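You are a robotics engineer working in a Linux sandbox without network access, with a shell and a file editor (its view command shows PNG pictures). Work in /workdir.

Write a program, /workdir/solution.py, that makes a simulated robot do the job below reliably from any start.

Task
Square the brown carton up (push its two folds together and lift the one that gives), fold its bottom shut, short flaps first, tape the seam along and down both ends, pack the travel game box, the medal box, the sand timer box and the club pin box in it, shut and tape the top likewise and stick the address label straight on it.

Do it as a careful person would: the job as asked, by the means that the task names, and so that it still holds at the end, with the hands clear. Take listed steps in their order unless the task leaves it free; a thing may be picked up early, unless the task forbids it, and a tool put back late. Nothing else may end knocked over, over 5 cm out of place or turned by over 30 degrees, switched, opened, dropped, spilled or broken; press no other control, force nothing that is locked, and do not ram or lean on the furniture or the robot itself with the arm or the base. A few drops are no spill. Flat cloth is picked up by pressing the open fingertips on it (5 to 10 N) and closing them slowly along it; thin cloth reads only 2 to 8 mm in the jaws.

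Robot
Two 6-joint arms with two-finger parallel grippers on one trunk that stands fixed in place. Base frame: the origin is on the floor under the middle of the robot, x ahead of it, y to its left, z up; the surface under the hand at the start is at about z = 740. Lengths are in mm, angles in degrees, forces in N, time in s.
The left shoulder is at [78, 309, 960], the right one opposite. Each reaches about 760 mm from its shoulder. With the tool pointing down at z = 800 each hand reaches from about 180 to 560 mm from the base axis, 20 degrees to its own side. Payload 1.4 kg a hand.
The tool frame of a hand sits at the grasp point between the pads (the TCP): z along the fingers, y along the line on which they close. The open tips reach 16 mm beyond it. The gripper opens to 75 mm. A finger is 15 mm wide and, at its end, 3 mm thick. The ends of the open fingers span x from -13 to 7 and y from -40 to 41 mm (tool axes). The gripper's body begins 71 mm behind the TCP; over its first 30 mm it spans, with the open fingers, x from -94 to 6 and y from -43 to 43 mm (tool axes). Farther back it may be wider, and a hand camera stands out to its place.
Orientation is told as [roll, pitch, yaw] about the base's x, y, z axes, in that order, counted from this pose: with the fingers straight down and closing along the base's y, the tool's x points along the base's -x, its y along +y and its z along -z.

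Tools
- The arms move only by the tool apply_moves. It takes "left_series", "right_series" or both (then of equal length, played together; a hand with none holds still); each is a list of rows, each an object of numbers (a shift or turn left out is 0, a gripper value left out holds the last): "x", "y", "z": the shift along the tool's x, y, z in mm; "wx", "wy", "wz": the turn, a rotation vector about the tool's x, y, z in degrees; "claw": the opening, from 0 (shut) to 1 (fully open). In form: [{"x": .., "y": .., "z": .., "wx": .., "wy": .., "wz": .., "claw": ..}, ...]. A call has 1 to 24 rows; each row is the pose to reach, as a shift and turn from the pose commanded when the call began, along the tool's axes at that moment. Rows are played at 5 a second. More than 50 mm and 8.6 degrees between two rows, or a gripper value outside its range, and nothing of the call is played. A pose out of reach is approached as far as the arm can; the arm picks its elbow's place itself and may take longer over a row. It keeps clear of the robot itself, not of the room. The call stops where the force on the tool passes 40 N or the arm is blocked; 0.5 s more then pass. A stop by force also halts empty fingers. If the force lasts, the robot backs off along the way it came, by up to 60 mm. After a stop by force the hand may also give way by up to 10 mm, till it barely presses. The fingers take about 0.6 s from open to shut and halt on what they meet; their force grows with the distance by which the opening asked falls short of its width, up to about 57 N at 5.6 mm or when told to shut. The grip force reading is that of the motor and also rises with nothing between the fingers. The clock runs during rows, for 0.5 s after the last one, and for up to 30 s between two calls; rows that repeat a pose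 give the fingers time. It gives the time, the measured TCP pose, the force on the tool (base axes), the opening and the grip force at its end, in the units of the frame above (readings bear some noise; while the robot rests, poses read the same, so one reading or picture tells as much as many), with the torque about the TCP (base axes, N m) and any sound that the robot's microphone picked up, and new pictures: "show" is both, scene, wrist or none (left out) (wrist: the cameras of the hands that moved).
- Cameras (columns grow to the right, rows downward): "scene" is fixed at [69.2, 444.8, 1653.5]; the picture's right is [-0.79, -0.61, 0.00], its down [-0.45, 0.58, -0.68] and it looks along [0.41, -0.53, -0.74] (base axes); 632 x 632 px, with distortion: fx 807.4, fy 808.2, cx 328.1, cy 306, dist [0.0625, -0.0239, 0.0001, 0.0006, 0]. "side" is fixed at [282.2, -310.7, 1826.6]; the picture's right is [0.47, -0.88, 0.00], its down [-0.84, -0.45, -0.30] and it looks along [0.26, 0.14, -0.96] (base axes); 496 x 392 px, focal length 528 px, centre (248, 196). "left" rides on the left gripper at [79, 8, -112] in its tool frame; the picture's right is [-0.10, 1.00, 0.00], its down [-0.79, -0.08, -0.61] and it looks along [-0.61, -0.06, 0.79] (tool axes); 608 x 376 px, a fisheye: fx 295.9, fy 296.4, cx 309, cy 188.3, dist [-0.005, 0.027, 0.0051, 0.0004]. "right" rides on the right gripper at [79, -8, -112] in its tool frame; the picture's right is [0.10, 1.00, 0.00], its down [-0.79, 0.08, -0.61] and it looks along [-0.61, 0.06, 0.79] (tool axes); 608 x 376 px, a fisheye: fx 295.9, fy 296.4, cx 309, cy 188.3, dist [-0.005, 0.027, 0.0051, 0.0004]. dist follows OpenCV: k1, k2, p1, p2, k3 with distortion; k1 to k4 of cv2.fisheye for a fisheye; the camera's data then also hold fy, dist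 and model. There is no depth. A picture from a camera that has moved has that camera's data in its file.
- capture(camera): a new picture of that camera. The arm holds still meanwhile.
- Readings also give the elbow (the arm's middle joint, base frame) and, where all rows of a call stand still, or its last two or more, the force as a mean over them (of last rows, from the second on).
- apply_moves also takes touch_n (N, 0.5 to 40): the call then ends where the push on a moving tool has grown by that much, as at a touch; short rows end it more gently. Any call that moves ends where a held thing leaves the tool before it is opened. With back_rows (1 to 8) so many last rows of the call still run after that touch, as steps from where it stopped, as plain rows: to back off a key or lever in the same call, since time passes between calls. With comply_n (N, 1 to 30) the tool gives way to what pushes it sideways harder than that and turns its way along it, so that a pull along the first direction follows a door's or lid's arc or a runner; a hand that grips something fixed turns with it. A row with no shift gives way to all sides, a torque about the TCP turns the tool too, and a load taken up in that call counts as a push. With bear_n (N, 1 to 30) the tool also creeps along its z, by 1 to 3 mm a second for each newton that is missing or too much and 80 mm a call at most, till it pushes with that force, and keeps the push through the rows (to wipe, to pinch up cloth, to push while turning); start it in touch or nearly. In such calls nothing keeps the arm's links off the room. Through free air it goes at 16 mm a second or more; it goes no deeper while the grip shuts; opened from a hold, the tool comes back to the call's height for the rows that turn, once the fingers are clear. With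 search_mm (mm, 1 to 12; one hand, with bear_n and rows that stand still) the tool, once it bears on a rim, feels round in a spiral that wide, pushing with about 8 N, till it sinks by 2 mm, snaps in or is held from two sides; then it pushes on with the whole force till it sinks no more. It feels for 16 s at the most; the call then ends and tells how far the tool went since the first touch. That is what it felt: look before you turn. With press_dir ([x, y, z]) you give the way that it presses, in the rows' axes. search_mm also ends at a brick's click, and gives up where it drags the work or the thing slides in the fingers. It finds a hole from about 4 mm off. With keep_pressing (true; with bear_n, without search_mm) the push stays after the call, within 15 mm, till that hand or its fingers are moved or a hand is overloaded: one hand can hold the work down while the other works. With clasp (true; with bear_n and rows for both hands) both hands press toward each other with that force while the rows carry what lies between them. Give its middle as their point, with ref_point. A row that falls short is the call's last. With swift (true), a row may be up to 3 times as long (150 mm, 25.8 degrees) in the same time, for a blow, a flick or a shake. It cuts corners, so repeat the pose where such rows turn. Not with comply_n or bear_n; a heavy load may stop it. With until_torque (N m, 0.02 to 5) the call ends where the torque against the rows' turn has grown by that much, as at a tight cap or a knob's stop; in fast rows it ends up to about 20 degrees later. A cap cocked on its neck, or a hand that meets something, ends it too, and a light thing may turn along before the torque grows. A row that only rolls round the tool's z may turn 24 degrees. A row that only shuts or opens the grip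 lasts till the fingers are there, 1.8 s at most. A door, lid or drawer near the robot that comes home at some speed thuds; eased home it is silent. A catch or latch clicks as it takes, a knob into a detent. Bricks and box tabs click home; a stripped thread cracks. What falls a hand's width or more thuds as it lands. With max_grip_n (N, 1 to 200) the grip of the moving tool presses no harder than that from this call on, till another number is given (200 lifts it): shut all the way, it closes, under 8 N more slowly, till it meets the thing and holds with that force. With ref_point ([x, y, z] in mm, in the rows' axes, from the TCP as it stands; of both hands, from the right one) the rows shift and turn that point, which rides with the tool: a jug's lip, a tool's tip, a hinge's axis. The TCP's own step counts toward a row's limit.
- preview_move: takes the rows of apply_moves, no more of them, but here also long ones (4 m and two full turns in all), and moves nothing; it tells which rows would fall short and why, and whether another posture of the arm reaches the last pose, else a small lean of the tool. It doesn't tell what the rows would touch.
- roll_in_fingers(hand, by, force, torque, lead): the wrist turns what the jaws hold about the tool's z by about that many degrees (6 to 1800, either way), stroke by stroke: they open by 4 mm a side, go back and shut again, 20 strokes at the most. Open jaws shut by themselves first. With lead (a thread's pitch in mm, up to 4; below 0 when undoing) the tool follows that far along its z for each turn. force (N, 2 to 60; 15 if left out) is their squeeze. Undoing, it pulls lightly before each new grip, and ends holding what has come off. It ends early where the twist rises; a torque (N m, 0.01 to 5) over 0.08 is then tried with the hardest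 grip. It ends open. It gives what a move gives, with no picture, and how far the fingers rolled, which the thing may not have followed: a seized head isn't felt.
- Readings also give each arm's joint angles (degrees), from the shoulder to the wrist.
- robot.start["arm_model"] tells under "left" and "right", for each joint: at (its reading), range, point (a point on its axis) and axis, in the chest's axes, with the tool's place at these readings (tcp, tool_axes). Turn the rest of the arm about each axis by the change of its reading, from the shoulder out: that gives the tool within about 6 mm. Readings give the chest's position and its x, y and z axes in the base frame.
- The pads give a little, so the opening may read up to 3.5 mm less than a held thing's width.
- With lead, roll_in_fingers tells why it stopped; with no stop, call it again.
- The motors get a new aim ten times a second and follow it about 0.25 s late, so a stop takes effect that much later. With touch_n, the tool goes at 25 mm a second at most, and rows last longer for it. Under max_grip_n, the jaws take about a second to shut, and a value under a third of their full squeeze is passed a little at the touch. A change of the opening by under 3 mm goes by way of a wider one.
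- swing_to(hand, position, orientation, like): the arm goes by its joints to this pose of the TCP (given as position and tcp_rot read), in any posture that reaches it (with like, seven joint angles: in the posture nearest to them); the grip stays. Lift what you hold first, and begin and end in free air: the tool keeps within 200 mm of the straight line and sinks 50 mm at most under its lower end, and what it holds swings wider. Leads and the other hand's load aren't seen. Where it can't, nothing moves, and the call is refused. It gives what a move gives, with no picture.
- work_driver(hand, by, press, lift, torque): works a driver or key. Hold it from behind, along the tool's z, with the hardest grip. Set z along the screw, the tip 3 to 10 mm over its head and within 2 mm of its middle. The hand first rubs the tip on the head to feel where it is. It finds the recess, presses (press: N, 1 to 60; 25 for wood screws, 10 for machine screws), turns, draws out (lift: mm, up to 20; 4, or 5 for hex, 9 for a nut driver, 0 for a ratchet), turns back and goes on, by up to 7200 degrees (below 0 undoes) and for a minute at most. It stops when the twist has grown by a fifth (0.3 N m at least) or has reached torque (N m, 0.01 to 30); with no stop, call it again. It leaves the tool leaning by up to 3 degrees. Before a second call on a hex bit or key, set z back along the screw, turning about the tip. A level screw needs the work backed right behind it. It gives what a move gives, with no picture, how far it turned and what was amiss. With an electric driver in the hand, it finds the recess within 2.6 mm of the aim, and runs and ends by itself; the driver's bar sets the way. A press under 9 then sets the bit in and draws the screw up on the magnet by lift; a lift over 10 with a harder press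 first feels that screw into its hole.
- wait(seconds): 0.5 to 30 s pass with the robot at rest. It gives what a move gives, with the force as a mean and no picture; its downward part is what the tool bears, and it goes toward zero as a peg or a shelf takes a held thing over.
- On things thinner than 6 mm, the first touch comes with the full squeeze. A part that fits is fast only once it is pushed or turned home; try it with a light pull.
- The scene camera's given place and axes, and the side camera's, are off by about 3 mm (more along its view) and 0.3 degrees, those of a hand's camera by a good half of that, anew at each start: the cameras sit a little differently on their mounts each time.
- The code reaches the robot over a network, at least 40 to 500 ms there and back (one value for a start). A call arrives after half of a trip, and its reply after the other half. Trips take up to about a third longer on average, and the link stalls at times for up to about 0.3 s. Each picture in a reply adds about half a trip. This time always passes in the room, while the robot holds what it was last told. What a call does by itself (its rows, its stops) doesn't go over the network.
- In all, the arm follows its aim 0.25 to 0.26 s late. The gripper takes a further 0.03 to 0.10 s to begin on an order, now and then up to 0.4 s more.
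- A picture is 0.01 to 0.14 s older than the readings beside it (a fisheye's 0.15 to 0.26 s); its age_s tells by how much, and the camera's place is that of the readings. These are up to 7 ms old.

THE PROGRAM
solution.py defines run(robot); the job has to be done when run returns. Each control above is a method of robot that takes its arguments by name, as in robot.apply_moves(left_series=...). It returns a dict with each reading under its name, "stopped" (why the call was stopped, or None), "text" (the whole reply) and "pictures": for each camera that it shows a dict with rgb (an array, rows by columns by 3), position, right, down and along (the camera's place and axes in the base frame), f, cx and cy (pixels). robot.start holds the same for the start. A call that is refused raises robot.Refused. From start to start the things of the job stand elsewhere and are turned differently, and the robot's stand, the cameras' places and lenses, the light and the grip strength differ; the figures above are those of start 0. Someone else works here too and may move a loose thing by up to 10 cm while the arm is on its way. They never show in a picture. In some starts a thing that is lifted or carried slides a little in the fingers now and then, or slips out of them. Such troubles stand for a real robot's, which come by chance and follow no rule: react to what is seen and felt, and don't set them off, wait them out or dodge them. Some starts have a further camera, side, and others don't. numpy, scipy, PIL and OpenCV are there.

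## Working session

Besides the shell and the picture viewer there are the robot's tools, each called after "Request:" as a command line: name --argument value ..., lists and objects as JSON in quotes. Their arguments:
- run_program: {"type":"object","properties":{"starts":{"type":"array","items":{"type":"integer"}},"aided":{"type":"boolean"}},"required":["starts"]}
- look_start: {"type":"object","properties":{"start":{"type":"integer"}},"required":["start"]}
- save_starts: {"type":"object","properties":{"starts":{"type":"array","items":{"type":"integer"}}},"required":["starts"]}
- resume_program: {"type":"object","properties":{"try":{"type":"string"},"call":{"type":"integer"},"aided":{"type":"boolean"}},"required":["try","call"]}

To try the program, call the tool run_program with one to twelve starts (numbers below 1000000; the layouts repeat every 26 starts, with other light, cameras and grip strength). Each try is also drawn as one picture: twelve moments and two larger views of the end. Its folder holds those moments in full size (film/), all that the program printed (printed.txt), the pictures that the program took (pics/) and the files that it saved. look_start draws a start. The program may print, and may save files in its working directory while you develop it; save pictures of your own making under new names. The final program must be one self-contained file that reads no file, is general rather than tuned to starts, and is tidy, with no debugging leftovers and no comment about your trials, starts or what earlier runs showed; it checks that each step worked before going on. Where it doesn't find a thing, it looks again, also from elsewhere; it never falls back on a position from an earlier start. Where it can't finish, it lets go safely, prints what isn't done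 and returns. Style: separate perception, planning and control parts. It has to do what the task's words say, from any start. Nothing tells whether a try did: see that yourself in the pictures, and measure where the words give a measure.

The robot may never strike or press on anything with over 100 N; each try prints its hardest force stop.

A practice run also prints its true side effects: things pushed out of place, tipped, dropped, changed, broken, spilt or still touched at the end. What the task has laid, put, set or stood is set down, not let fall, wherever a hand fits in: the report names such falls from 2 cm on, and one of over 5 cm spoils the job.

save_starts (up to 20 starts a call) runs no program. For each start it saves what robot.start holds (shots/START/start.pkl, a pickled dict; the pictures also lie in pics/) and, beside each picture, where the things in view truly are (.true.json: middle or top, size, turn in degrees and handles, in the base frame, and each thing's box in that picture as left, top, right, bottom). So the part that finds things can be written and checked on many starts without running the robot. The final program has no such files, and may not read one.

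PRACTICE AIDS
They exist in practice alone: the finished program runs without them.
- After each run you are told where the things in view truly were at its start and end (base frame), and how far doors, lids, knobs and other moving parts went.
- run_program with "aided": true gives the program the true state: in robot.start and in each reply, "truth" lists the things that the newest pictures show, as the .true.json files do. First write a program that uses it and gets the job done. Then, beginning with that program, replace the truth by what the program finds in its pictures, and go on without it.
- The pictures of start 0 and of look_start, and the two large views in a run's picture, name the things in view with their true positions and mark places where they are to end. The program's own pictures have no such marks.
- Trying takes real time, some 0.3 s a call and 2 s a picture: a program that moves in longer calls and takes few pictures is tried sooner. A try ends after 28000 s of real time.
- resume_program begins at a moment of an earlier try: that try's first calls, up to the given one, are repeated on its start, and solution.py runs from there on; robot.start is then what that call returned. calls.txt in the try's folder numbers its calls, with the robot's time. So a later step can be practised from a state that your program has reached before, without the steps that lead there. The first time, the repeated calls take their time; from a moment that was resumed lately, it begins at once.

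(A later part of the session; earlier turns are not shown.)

View /workdir/view/a.jpg

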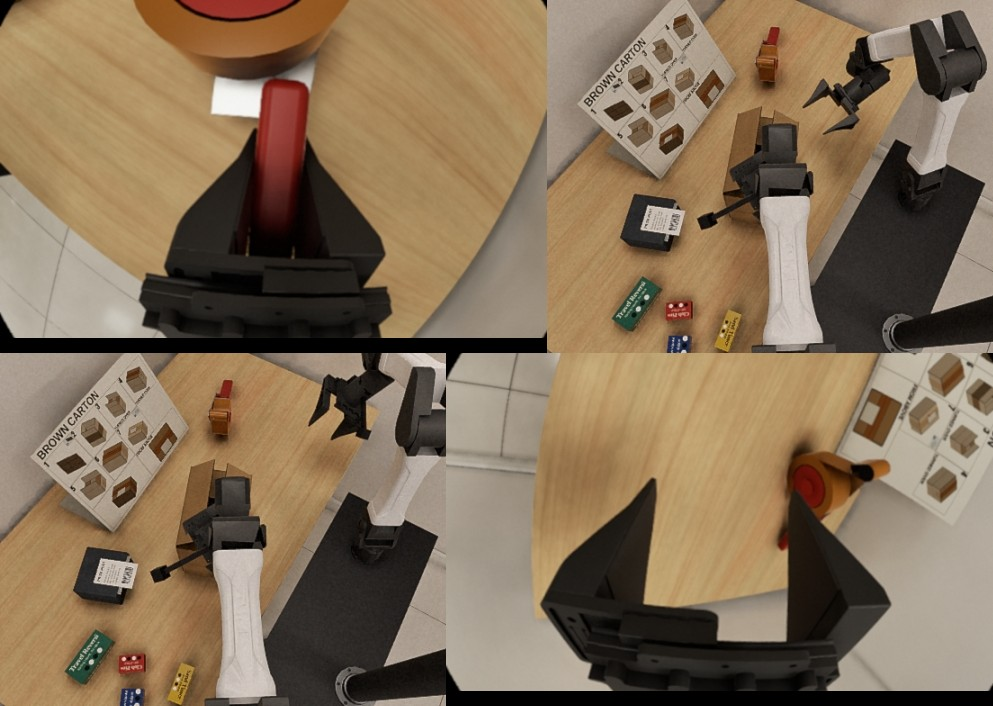

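```bash
cd /workdir; wc -l p/*.py; cat b.sh; cat p/m_control.py
```

```text
   296 p/a_geometry.py
   217 p/b_things.py
   604 p/c_perception.py
    64 p/d_planning.py
   382 p/e_strokes.py
   261 p/f_placing.py
   193 p/m_control.py
   218 p/x_job.py
   418 p/y_steps.py
    78 p/z_dev.py
  2731 total
#!/bin/bash
# b.sh ; env STOP (last step), STEPS (count), V, R (retry), P (patch file)
cd /workdir
{ cat p/[a-y]_*.py | sed 's/^\( *\)#D /\1/'; echo "STOP, STEPS, VERBOSE, RETRY = ${STOP:-None}, ${STEPS:-None}, ${V:-1}, ${R:-1}"; cat p/z_dev.py; [ -n "$P" ] && cat $P; } > solution.py
python3 -c "import ast;ast.parse(open('/workdir/solution.py').read())" && echo built
# =============================================================================
# CONTROL
# =============================================================================
STIFFNESS = np.radians(vec(80, 80, 80, 10, 10, 10) * 1000)      # N mm for each degree that a joint gives
FRICTION_LAG = vec(0.11, 0.36, 0.26, 0.28, 0.2, 0.18)           # degrees by which a joint stays behind
NOTHING = np.zeros((0, 4))

Load = namedtuple("Load", "balls weight centre", defaults=[NOTHING, 0.0, np.zeros(3)])     # in the tool frame


class Stopped(Trouble):
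    """The robot ended a move early."""


class Arms:
    """Moves the soft arms. Aims are true poses; commands allow for joint errors, friction, load and wanted force."""

    def __init__(self, robot, calibration):
        self.robot, self.calibration = robot, calibration
        self.reading, self.cameras = robot.start, list(robot.start["pictures"])
        self.sounds = ""
        self.load = {hand: Load() for hand in HANDS}
        self.command, self.aim, self.lead, self.bias = {}, {}, {}, {}
        for hand in HANDS:
            self.restart(hand)

    def restart(self, hand):
        """Take the measured pose as the commanded one, as the robot does after a stop."""
        roll_pitch_yaw = Rotation.from_euler("xyz", self.reading[hand + "_tcp_rot"], degrees=True)
        self.command[hand] = pose(self.reading[hand + "_position"], roll_pitch_yaw.as_matrix() @ FINGERS_DOWN)
        self.aim[hand] = Aim(self.tool(hand))
        self.lead[hand], self.bias[hand] = np.zeros(6), np.zeros(3)

    def let_up(self):
        """Stop pressing: aim both hands at where they are."""
        for hand in HANDS:
            self.aim[hand], self.bias[hand] = Aim(self.tool(hand)), np.zeros(3)
        self.play({hand: [self.aim[hand]] * 2 for hand in HANDS})

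    def readings(self, hand):
        return np.delete(self.reading[hand + "_joint angles"], 2)

    def joints(self, hand):
        return self.readings(hand) + self.calibration.joints(hand, self.readings(hand))

    def tool(self, hand):
        return Posture(hand, self.joints(hand)).tool

    def opening(self, hand):
        return max(0.0, self.reading[hand + "_width"])

    def shape(self, hand, opening=None):
        return np.vstack([hand_balls(hand, self.opening(hand) if opening is None else opening), self.load[hand].balls])

    def balls(self, hand):
        return whole_arm(hand, self.joints(hand), self.shape(hand))

    def point(self, hand):
        """Where the working point of a hand is."""
        return apply(self.tool(hand), self.aim[hand].point)

    def miss(self, hand):
        """From the working point to where it should be."""
        return apply(self.aim[hand].T, self.aim[hand].point) - self.point(hand)

    def push(self, hand):
        """The force that a hand puts on the world at its working point, from how far its joints have given."""
        posture, load = Posture(hand, self.joints(hand)), self.load[hand]
        torque = (joint_angles(hand, self.command[hand]) - self.lead[hand] - self.readings(hand)) * STIFFNESS
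        torque = np.nan_to_num(torque) - posture.levers(load.centre)[:, 2] * load.weight
        trust = 1 / (FRICTION_LAG * STIFFNESS)
        return np.linalg.lstsq(posture.levers(self.aim[hand].point) * trust[:, None], torque * trust, rcond=None)[0]

    def commands(self, hand, aims):
        """The poses to command for a series of aims."""
        load = self.load[hand]
        q = joint_angles(hand, np.array([shifted(aim.T, self.bias[hand]) for aim in aims]))
        if np.any(joint_margin(q) < -4):
            raise Trouble(f"a pose is out of the {hand} arm's reach")
        before = joint_angles(hand, self.aim[hand].T)
        result = []
        for aim, angles in zip(aims, q):
            posture = Posture(hand, angles)
            torque = posture.levers(aim.point) @ aim.force + posture.levers(load.centre)[:, 2] * load.weight
            moved = np.nan_to_num(joint_angles(hand, aim.T) - before)
            self.lead[hand] = np.clip(self.lead[hand] + 0.7 * moved, -FRICTION_LAG, FRICTION_LAG)
            before = before + moved
            result.append(angles - self.calibration.joints(hand, angles) + torque / STIFFNESS + self.lead[hand])
        return list(Posture(hand, np.clip(result, JOINT_LOW + 1, JOINT_HIGH - 1)).tool)

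    def play(self, paths, openings=None, **options):
        """Play one series of aims for each hand, together, one aim a row."""
        count = max(len(path) for path in paths.values())
        wanted = {hand: [self.command[hand]] + self.commands(hand, path + path[-1:] * (count - len(path)))
                  for hand, path in paths.items()}
        rows = {hand: [] for hand in paths}
        for i in range(count):
            parts = max(math.ceil(max(distance(*w[i:i + 2]) / 49, angle_between(*w[i:i + 2]) / 8.4, 1)) for w in wanted.values())
            for hand, w in wanted.items():
                rows[hand] += [blend(w[i], w[i + 1], (k + 1) / parts) for k in range(parts)]
        for first in range(0, len(next(iter(rows.values()))), 24):
            self.send({hand: series[first:first + 24] for hand, series in rows.items()}, openings or {}, options)
        self.aim.update({hand: path[-1] for hand, path in paths.items()})

    def send(self, poses, openings, options):
        arguments = {}
        for hand, series in poses.items():
            steps = inv(self.command[hand]) @ np.array(series)
            claw = {"claw": float(np.clip(openings[hand] / FULL_OPENING, 0, 1))} if hand in openings else {}
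            arguments[hand + "_series"] = [dict(zip(("x", "y", "z", "wx", "wy", "wz"), row), **claw)
                                           for row in np.hstack([steps[:, :3, 3], rotation_vector(steps)]).tolist()]
        try:
            self.take(self.robot.apply_moves(**arguments, **options))
        except self.robot.Refused as refusal:
            raise Trouble(f"a move was refused: {refusal}") from refusal
        self.command.update({hand: series[-1] for hand, series in poses.items()})
        if self.reading["stopped"] or "out of reach" in self.reading["text"]:
            for hand in HANDS if self.reading["stopped"] else poses:
                self.restart(hand)
            raise Stopped(self.reading["stopped"] or "a row was out of reach")

    def take(self, reply):
        self.reading = reply
        self.sounds += " ".join(line for line in reply["text"].splitlines() if "heard" in line)

    def move(self, goals, step=40.0, spin=7.5, rest=0, openings=None, **options):
        """Move hands in straight lines through their aims, by at most step mm and spin degrees a row."""
        goals = {hand: aims if isinstance(aims, list) else [aims] for hand, aims in goals.items()}
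        paths = {hand: [self.aim[hand]] for hand in goals}
        for k in range(max(len(aims) for aims in goals.values())):
            legs = {hand: (paths[hand][-1], aims[min(k, len(aims) - 1)]) for hand, aims in goals.items()}
            count = max(math.ceil(max(distance(a.T, b.T) / step, angle_between(a.T, b.T) / spin,
                                      norm(a.force - b.force) * 3 / step, 1)) for a, b in legs.values())
            for hand, (a, b) in legs.items():
                paths[hand] += [a.toward(b, (i + 1) / count) for i in range(count)]
        try:
            self.play({hand: path[1:] + path[-1:] * rest for hand, path in paths.items()}, openings, **options)
        except Stopped as stop:
            if "held thing" not in str(stop) or any(self.load[hand].weight for hand in goals):
                raise
            self.play({hand: path[-1:] * 2 for hand, path in paths.items()}, openings, **options)

    def servo(self, goals, step=8.0, gain=0.7, firm=True, **options):
        """Move, then add part of each hand's miss to its later commands; unless firm, not along its force."""
        self.move(goals, step, **options)
        misses = {hand: self.miss(hand) for hand in goals}
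        for hand, miss in misses.items():
            along = 0 * X if firm else unit(self.aim[hand].force)
            self.bias[hand] = np.clip(self.bias[hand] + gain * (miss - along * (miss @ along)), -25, 25)
        return misses

    def settle(self, goals, step=20.0, within=1.5, **options):
        """Move in free air until the hands are truly at their aims."""
        for _ in range(4):
            if max(norm(miss) for miss in self.servo(goals, step, **options).values()) < within:
                return
            goals = {hand: self.aim[hand] for hand in goals}

    def travel(self, hand, aim, boxes, opening=None):
        """Take a hand to an aim by any free way. The fingers go to the opening at the start."""
        goal = joint_angles(hand, aim.T)
        if joint_margin(goal) < 0:
            raise Trouble(f"a place is out of the {hand} arm's reach")
        shape = self.shape(hand) if opening is None else np.vstack([self.shape(hand), hand_balls(hand, opening)])
        corners = route(hand, self.joints(hand), goal, shape, boxes, self.balls(OTHER[hand]))
        path = []
        for a, b in zip(corners, corners[1:]):
            T = Posture(hand, np.linspace(a, b, 21)).tool
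            count = math.ceil(20 * max((distance(T[:-1], T[1:]) / 44).max(), (angle_between(T[:-1], T[1:]) / 7.6).max(), 0.05))
            path += [Aim(T, point=aim.point) for T in Posture(hand, np.linspace(a, b, count + 1)[1:]).tool]
        self.bias[hand] = np.zeros(3)
        self.play({hand: path + path[-1:]}, None if opening is None else {hand: opening})

    def feel(self, hands, height):
        """Learn from hands whose working points rest on a surface at this height."""
        for hand in hands:
            self.calibration.touched(hand, self.readings(hand), self.aim[hand].point, height)

    def grip(self, hand, opening, force=200):
        self.play({hand: [self.aim[hand]] * 3}, {hand: opening}, max_grip_n=force)

    def wait(self, seconds):
        for part in np.diff(np.append(np.arange(0, seconds, 30), seconds)):
            self.take(self.robot.wait(seconds=float(part)))

    def look(self, *cameras, bare=False):
        """New views from those of the cameras that are there; unless bare, what the hands hold is masked."""
        joints = {hand: self.readings(hand) for hand in HANDS}
        shapes = {hand: (self.opening(hand), NOTHING if bare else self.load[hand].balls) for hand in HANDS}
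        return [View(camera, self.robot.capture(camera=camera)["pictures"][camera], joints, shapes, self.calibration)
                for camera in cameras if camera in self.cameras]
```

```bash
cd /workdir; cat p/x_job.py
```

```text
# =============================================================================
# THE JOB: looking, picking and placing
# =============================================================================
# Joint angles from which the hands' cameras see the table from many sides. The first of each is its rest.
SURVEY = {
    "left": np.array([[8, -31, 126, 65, 80, -25], [-24, -39, 147, 69, 35, 62], [34, 51, 57, 43, 50, 74],
                      [42, -2, 134, 10, 113, -39], [45, -36, 145, 41, 103, 64]], float),
    "right": np.array([[7, -28, 125, 59, 88, 19], [-4, -22, 131, 42, 55, -25], [-1, -26, 130, 54, 57, 47],
                       [-1, 33, 79, 55, 108, -1], [80, -16, 141, 54, 142, -83]], float)}
UNSEEN = [TRUNK, Box(pose([0, 0, TABLE]), vec(2000, 2000, 100)), Box(pose([1150, 0, TABLE]), vec(500, 2000, 300))]
ANY_SKEW, ANY_FLAP = range(10, 131, 8), range(-20, 101, 5)
Held = namedtuple("Held", "name grasp width")


def flaps(walls, values=ANY_FLAP):
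    return {(wall, UPPER): values for wall in walls}


class Workplace:
    """Keeps track of the things on the table and in the hands."""

    def __init__(self, robot):
        self.calibration = Calibration()
        self.arms = Arms(robot, self.calibration)
        self.table = None
        self.things, self.packed, self.held = {}, {}, {}
        self.doubts = {}                                        # for a thing: other states that it may be in
        self.focus = CARTON                                     # the thing that was last looked for

    @property
    def carton(self):
        return self.things[CARTON]

    def screens(self, *without):
        """The boxes of what stands on the table."""
        without += tuple(held.name for held in self.held.values())
        return [box for name, thing in self.things.items() if name not in without for box in thing.obstacles()]

    def boxes(self, *without):
        return [TRUNK, TABLE_TOP] + self.table.walls + self.screens(*without)

    def survey(self):
        """Look at the table from many sides, learn the arms' and cameras' errors, and find everything."""
        def visit(hand, q):
            self.arms.travel(hand, Aim(Posture(hand, q).tool), UNSEEN, opening=0)

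        for hand in HANDS:
            visit(hand, SURVEY[hand][0])
        views = self.arms.look("scene", "side", *HANDS)
        for hand in HANDS:
            for q in SURVEY[hand][1:]:
                visit(hand, q)
                views += self.arms.look(hand)
            visit(hand, SURVEY[hand][0])
        things = {CARTON: calibrate(views)}
        if things[CARTON] is None:
            raise Trouble("the carton is not to be seen")
        things.update({name: find(name, views) for name in (GUN, LABEL)})
        screens = [box for thing in things.values() if thing for box in thing.obstacles()]
        things.update({name: find(name, views, screens) for name in Item.SIZES})
        #D for name, thing in things.items(): log(name, thing and (thing.centre, round(thing.yaw, 1)))
        for name, thing in things.items():
            if thing is None:
                raise Trouble(f"the {name} is not to be seen")
        self.things = dict(zip(things, learn_from(list(things.values()), [thing.spread() for thing in things.values()], views)))
        self.table = find_table(views, self.screens())
        #D log("edge", self.table.edge, "walls", [int(w.T[0, 3] - 155) for w in self.table.walls], self.calibration.of("left")[:12], self.calibration.of("right")[:12])

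    def watch(self, target, hands=HANDS, aside=30.0, span=330.0):
        """Take hands to where their cameras see a place."""
        for hand in hands:
            way = mix(level(heading(target - ARM_BASE[hand]) - SIDE[hand] * aside), -Z, 50)
            aim = viewpoint(hand, target, way, span, self.arms.joints(hand), self.boxes(), self.arms.balls(OTHER[hand]))
            self.arms.travel(hand, aim, self.boxes(), FULL_OPENING)

    def withdraw(self, hand):
        """Take a hand back to its own side."""
        self.arms.travel(hand, Aim(Posture(hand, PARKED).tool), self.boxes())

    def observe(self, name, loose=None, cameras=("scene", *HANDS)):
        """Find a thing anew, and tell how far it is from where it was expected."""
        self.focus = name
        known, views, screens = self.things[name], self.arms.look(*cameras), self.screens(name)
        found = locate([known, *self.doubts.get(name, [])], views, screens, loose)
        #D log("   truth", truth_of(name))
        if found is None:
            raise Trouble(f"the {name} is not where it was")
        if not any(self.arms.aim[hand].force.any() for hand in HANDS):
            found, = learn_from([found], [found.spread(loose or ())], views, screens)
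            #D log(f"   learnt {found.centre} {found.yaw:.1f} {support(found, views, screens)[0]:.2f}", [round(found.angles[k]) for k in loose or ()])
        self.things[name], self.doubts[name] = found, []
        return distance(found.T, known.T) + 2 * abs(wrap(found.yaw - known.yaw))

    def search(self, name, loose=None):
        """Look for a thing from several sides, both where it was and all over the table."""
        for aside, span in ((30, 360), (-5, 420), (60, 420)):
            for hand in HANDS:
                with contextlib.suppress(Trouble):
                    self.watch(self.things[name].centre, [hand], aside, span)
            with contextlib.suppress(Trouble):
                return self.observe(name, loose, ("scene", "side", *HANDS))
            found = name != CARTON and find(name, self.arms.look("scene", "side", *HANDS), self.screens(name), fallen=True)
            if found:
                self.things[name] = found
                return self.observe(name)
        raise Trouble(f"the {name} is not to be seen")

    def back_off(self):
        """Stop pressing, and draw each hand back the way that leaves it the most room."""
        arms = self.arms
        arms.let_up()
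        for hand in HANDS:
            T = arms.tool(hand)
            ways = unit(np.array([mix(-T[:3, 2], Z, share) for share in vec(0, 30, 60, 90)]))
            goals = shifted(T, 35 * ways)
            q = joint_angles(hand, goals)
            goals, q = goals[joint_margin(q) > 1], q[joint_margin(q) > 1]
            if len(q):
                room = room_of(hand, q, arms.shape(hand), self.boxes(), arms.balls(OTHER[hand]))
                with contextlib.suppress(Stopped):
                    arms.move({hand: Aim(goals[room.argmax()])}, step=12)

    def place_hands(self, aims, openings):
        """Take hands to their aims, each when the other is out of its way."""
        def blocked(hand):
            arm = whole_arm(hand, joint_angles(hand, aims[hand].T), self.arms.shape(hand, openings[hand]))
            return room_to_balls(arm, self.arms.balls(OTHER[hand])) < (15 if len(aims) > 1 else 50)

        order = sorted(aims, key=blocked)
        if blocked(order[0]) and not self.arms.aim[OTHER[order[0]]].force.any():
            self.withdraw(OTHER[order[0]])
        for hand in order:
            self.arms.travel(hand, aims[hand], self.boxes(), openings[hand])

    def approach(self, name, aims, openings, loose=None, cameras=None):
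        """Take hands to their aims near a thing, and make sure that it is still there."""
        self.place_hands(aims, openings)
        if self.observe(name, loose, ("scene", *(cameras or aims))) > 25:
            raise Trouble(f"the {name} has moved")

    def pick(self, name, hand, grasp, width):
        arms = self.arms
        self.approach(name, {hand: Aim(shifted(self.things[name].T @ grasp, 50 * Z))}, {hand: min(FULL_OPENING, width + 26)})
        aim = Aim(self.things[name].T @ grasp)
        arms.settle({hand: aim.off(36 * Z)})
        arms.move({hand: aim}, step=12, rest=1)
        #D log("   pick miss", arms.miss(hand))
        if arms.miss(hand)[2] < -7:
            raise Trouble(f"the fingers do not get round the {name}")
        arms.grip(hand, 0, 200 if name == GUN else 30)
        #D log("   width", arms.opening(hand), width)
        if not -6 < arms.opening(hand) - width < 4:
            arms.grip(hand, width + 26)
            raise Trouble(f"the {name} is not between the fingers")
        self.hold(hand, Held(name, grasp, width))
        arms.move({hand: aim.off(50 * Z)}, step=15)

    def hold(self, hand, held):
        thing, into_tool = self.things[held.name], inv(held.grasp)
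        self.held[hand] = held
        self.arms.load[hand] = Load(placed(into_tool, body(thing)), thing.WEIGHT, apply(into_tool, thing.MASS_CENTRE))

    def check_held(self, hand):
        if self.arms.opening(hand) < self.held[hand].width - 8:
            self.focus, self.arms.load[hand] = self.held.pop(hand).name, Load()
            raise Trouble(f"the {self.focus} has slipped out")

    def check_grasp(self, hand):
        """See how the held thing sits in the fingers now."""
        self.check_held(hand)
        arms, held = self.arms, self.held[hand]
        thing = self.things[held.name].changed(T=arms.tool(hand) @ inv(held.grasp))
        thing = locate_held(thing, arms.tool(hand), arms.look(hand, bare=True))
        #D log("   truth", truth_of(held.name), "seen", thing and (thing.centre, inv(held.grasp) @ inv(thing.T) @ arms.tool(hand) @ vec(0, 0, 0, 1), rotation_vector(inv(held.grasp) @ inv(thing.T) @ arms.tool(hand))))
        self.hold(hand, held._replace(grasp=inv(thing.T) @ arms.tool(hand)))

    def put(self, hand, path, spare=20.0, into=None):
        """Take the held thing down a path of poses, let it go, and go back the same way. The path may lead into a thing."""
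        arms, name = self.arms, self.held[hand].name
        above = {hand: Aim(path[0] @ self.held[hand].grasp)}
        if into:
            path = inv(self.things[into].T) @ path
            self.approach(into, above, {hand: None}, cameras=HANDS)
            path = self.things[into].T @ path
        else:
            self.place_hands(above, {hand: None})
        self.check_grasp(hand)
        aims = [Aim(T @ self.held[hand].grasp) for T in path]
        arms.settle({hand: aims[0]})
        for aim in aims[1:-1]:
            arms.servo({hand: aim}, step=15)
        arms.move({hand: aims[-1].pressing(-(2.5 + arms.load[hand].weight) * Z)}, step=10, rest=1)
        self.check_held(hand)
        #D log("   put miss", arms.miss(hand))
        self.things[name] = self.things[name].changed(T=path[-1])
        arms.load[hand] = Load()
        arms.move({hand: aims[-1]})
        arms.grip(hand, self.held.pop(hand).width + spare)
        arms.move({hand: aims[-2::-1]}, step=15)

    def shift(self, name, transfer):
        self.pick(name, transfer.hand, transfer.grasp, transfer.width)
        self.put(transfer.hand, transfer.path)
        self.observe(name, cameras=("scene", transfer.hand))

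    def put_back(self, hand):
        """Put the held thing down where it was taken."""
        T = self.things[self.held[hand].name].T
        self.put(hand, np.array([shifted(T, 45 * Z), T]))

    def clear(self, zones):
        """Take the items out of some zones."""
        for name in Item.SIZES:
            item = self.things.get(name)
            if item and room_to_boxes(placed(item.T, body(item)), zones) < 0:
                self.shift(name, parking(item, self.table, self.boxes(name), zones))
```

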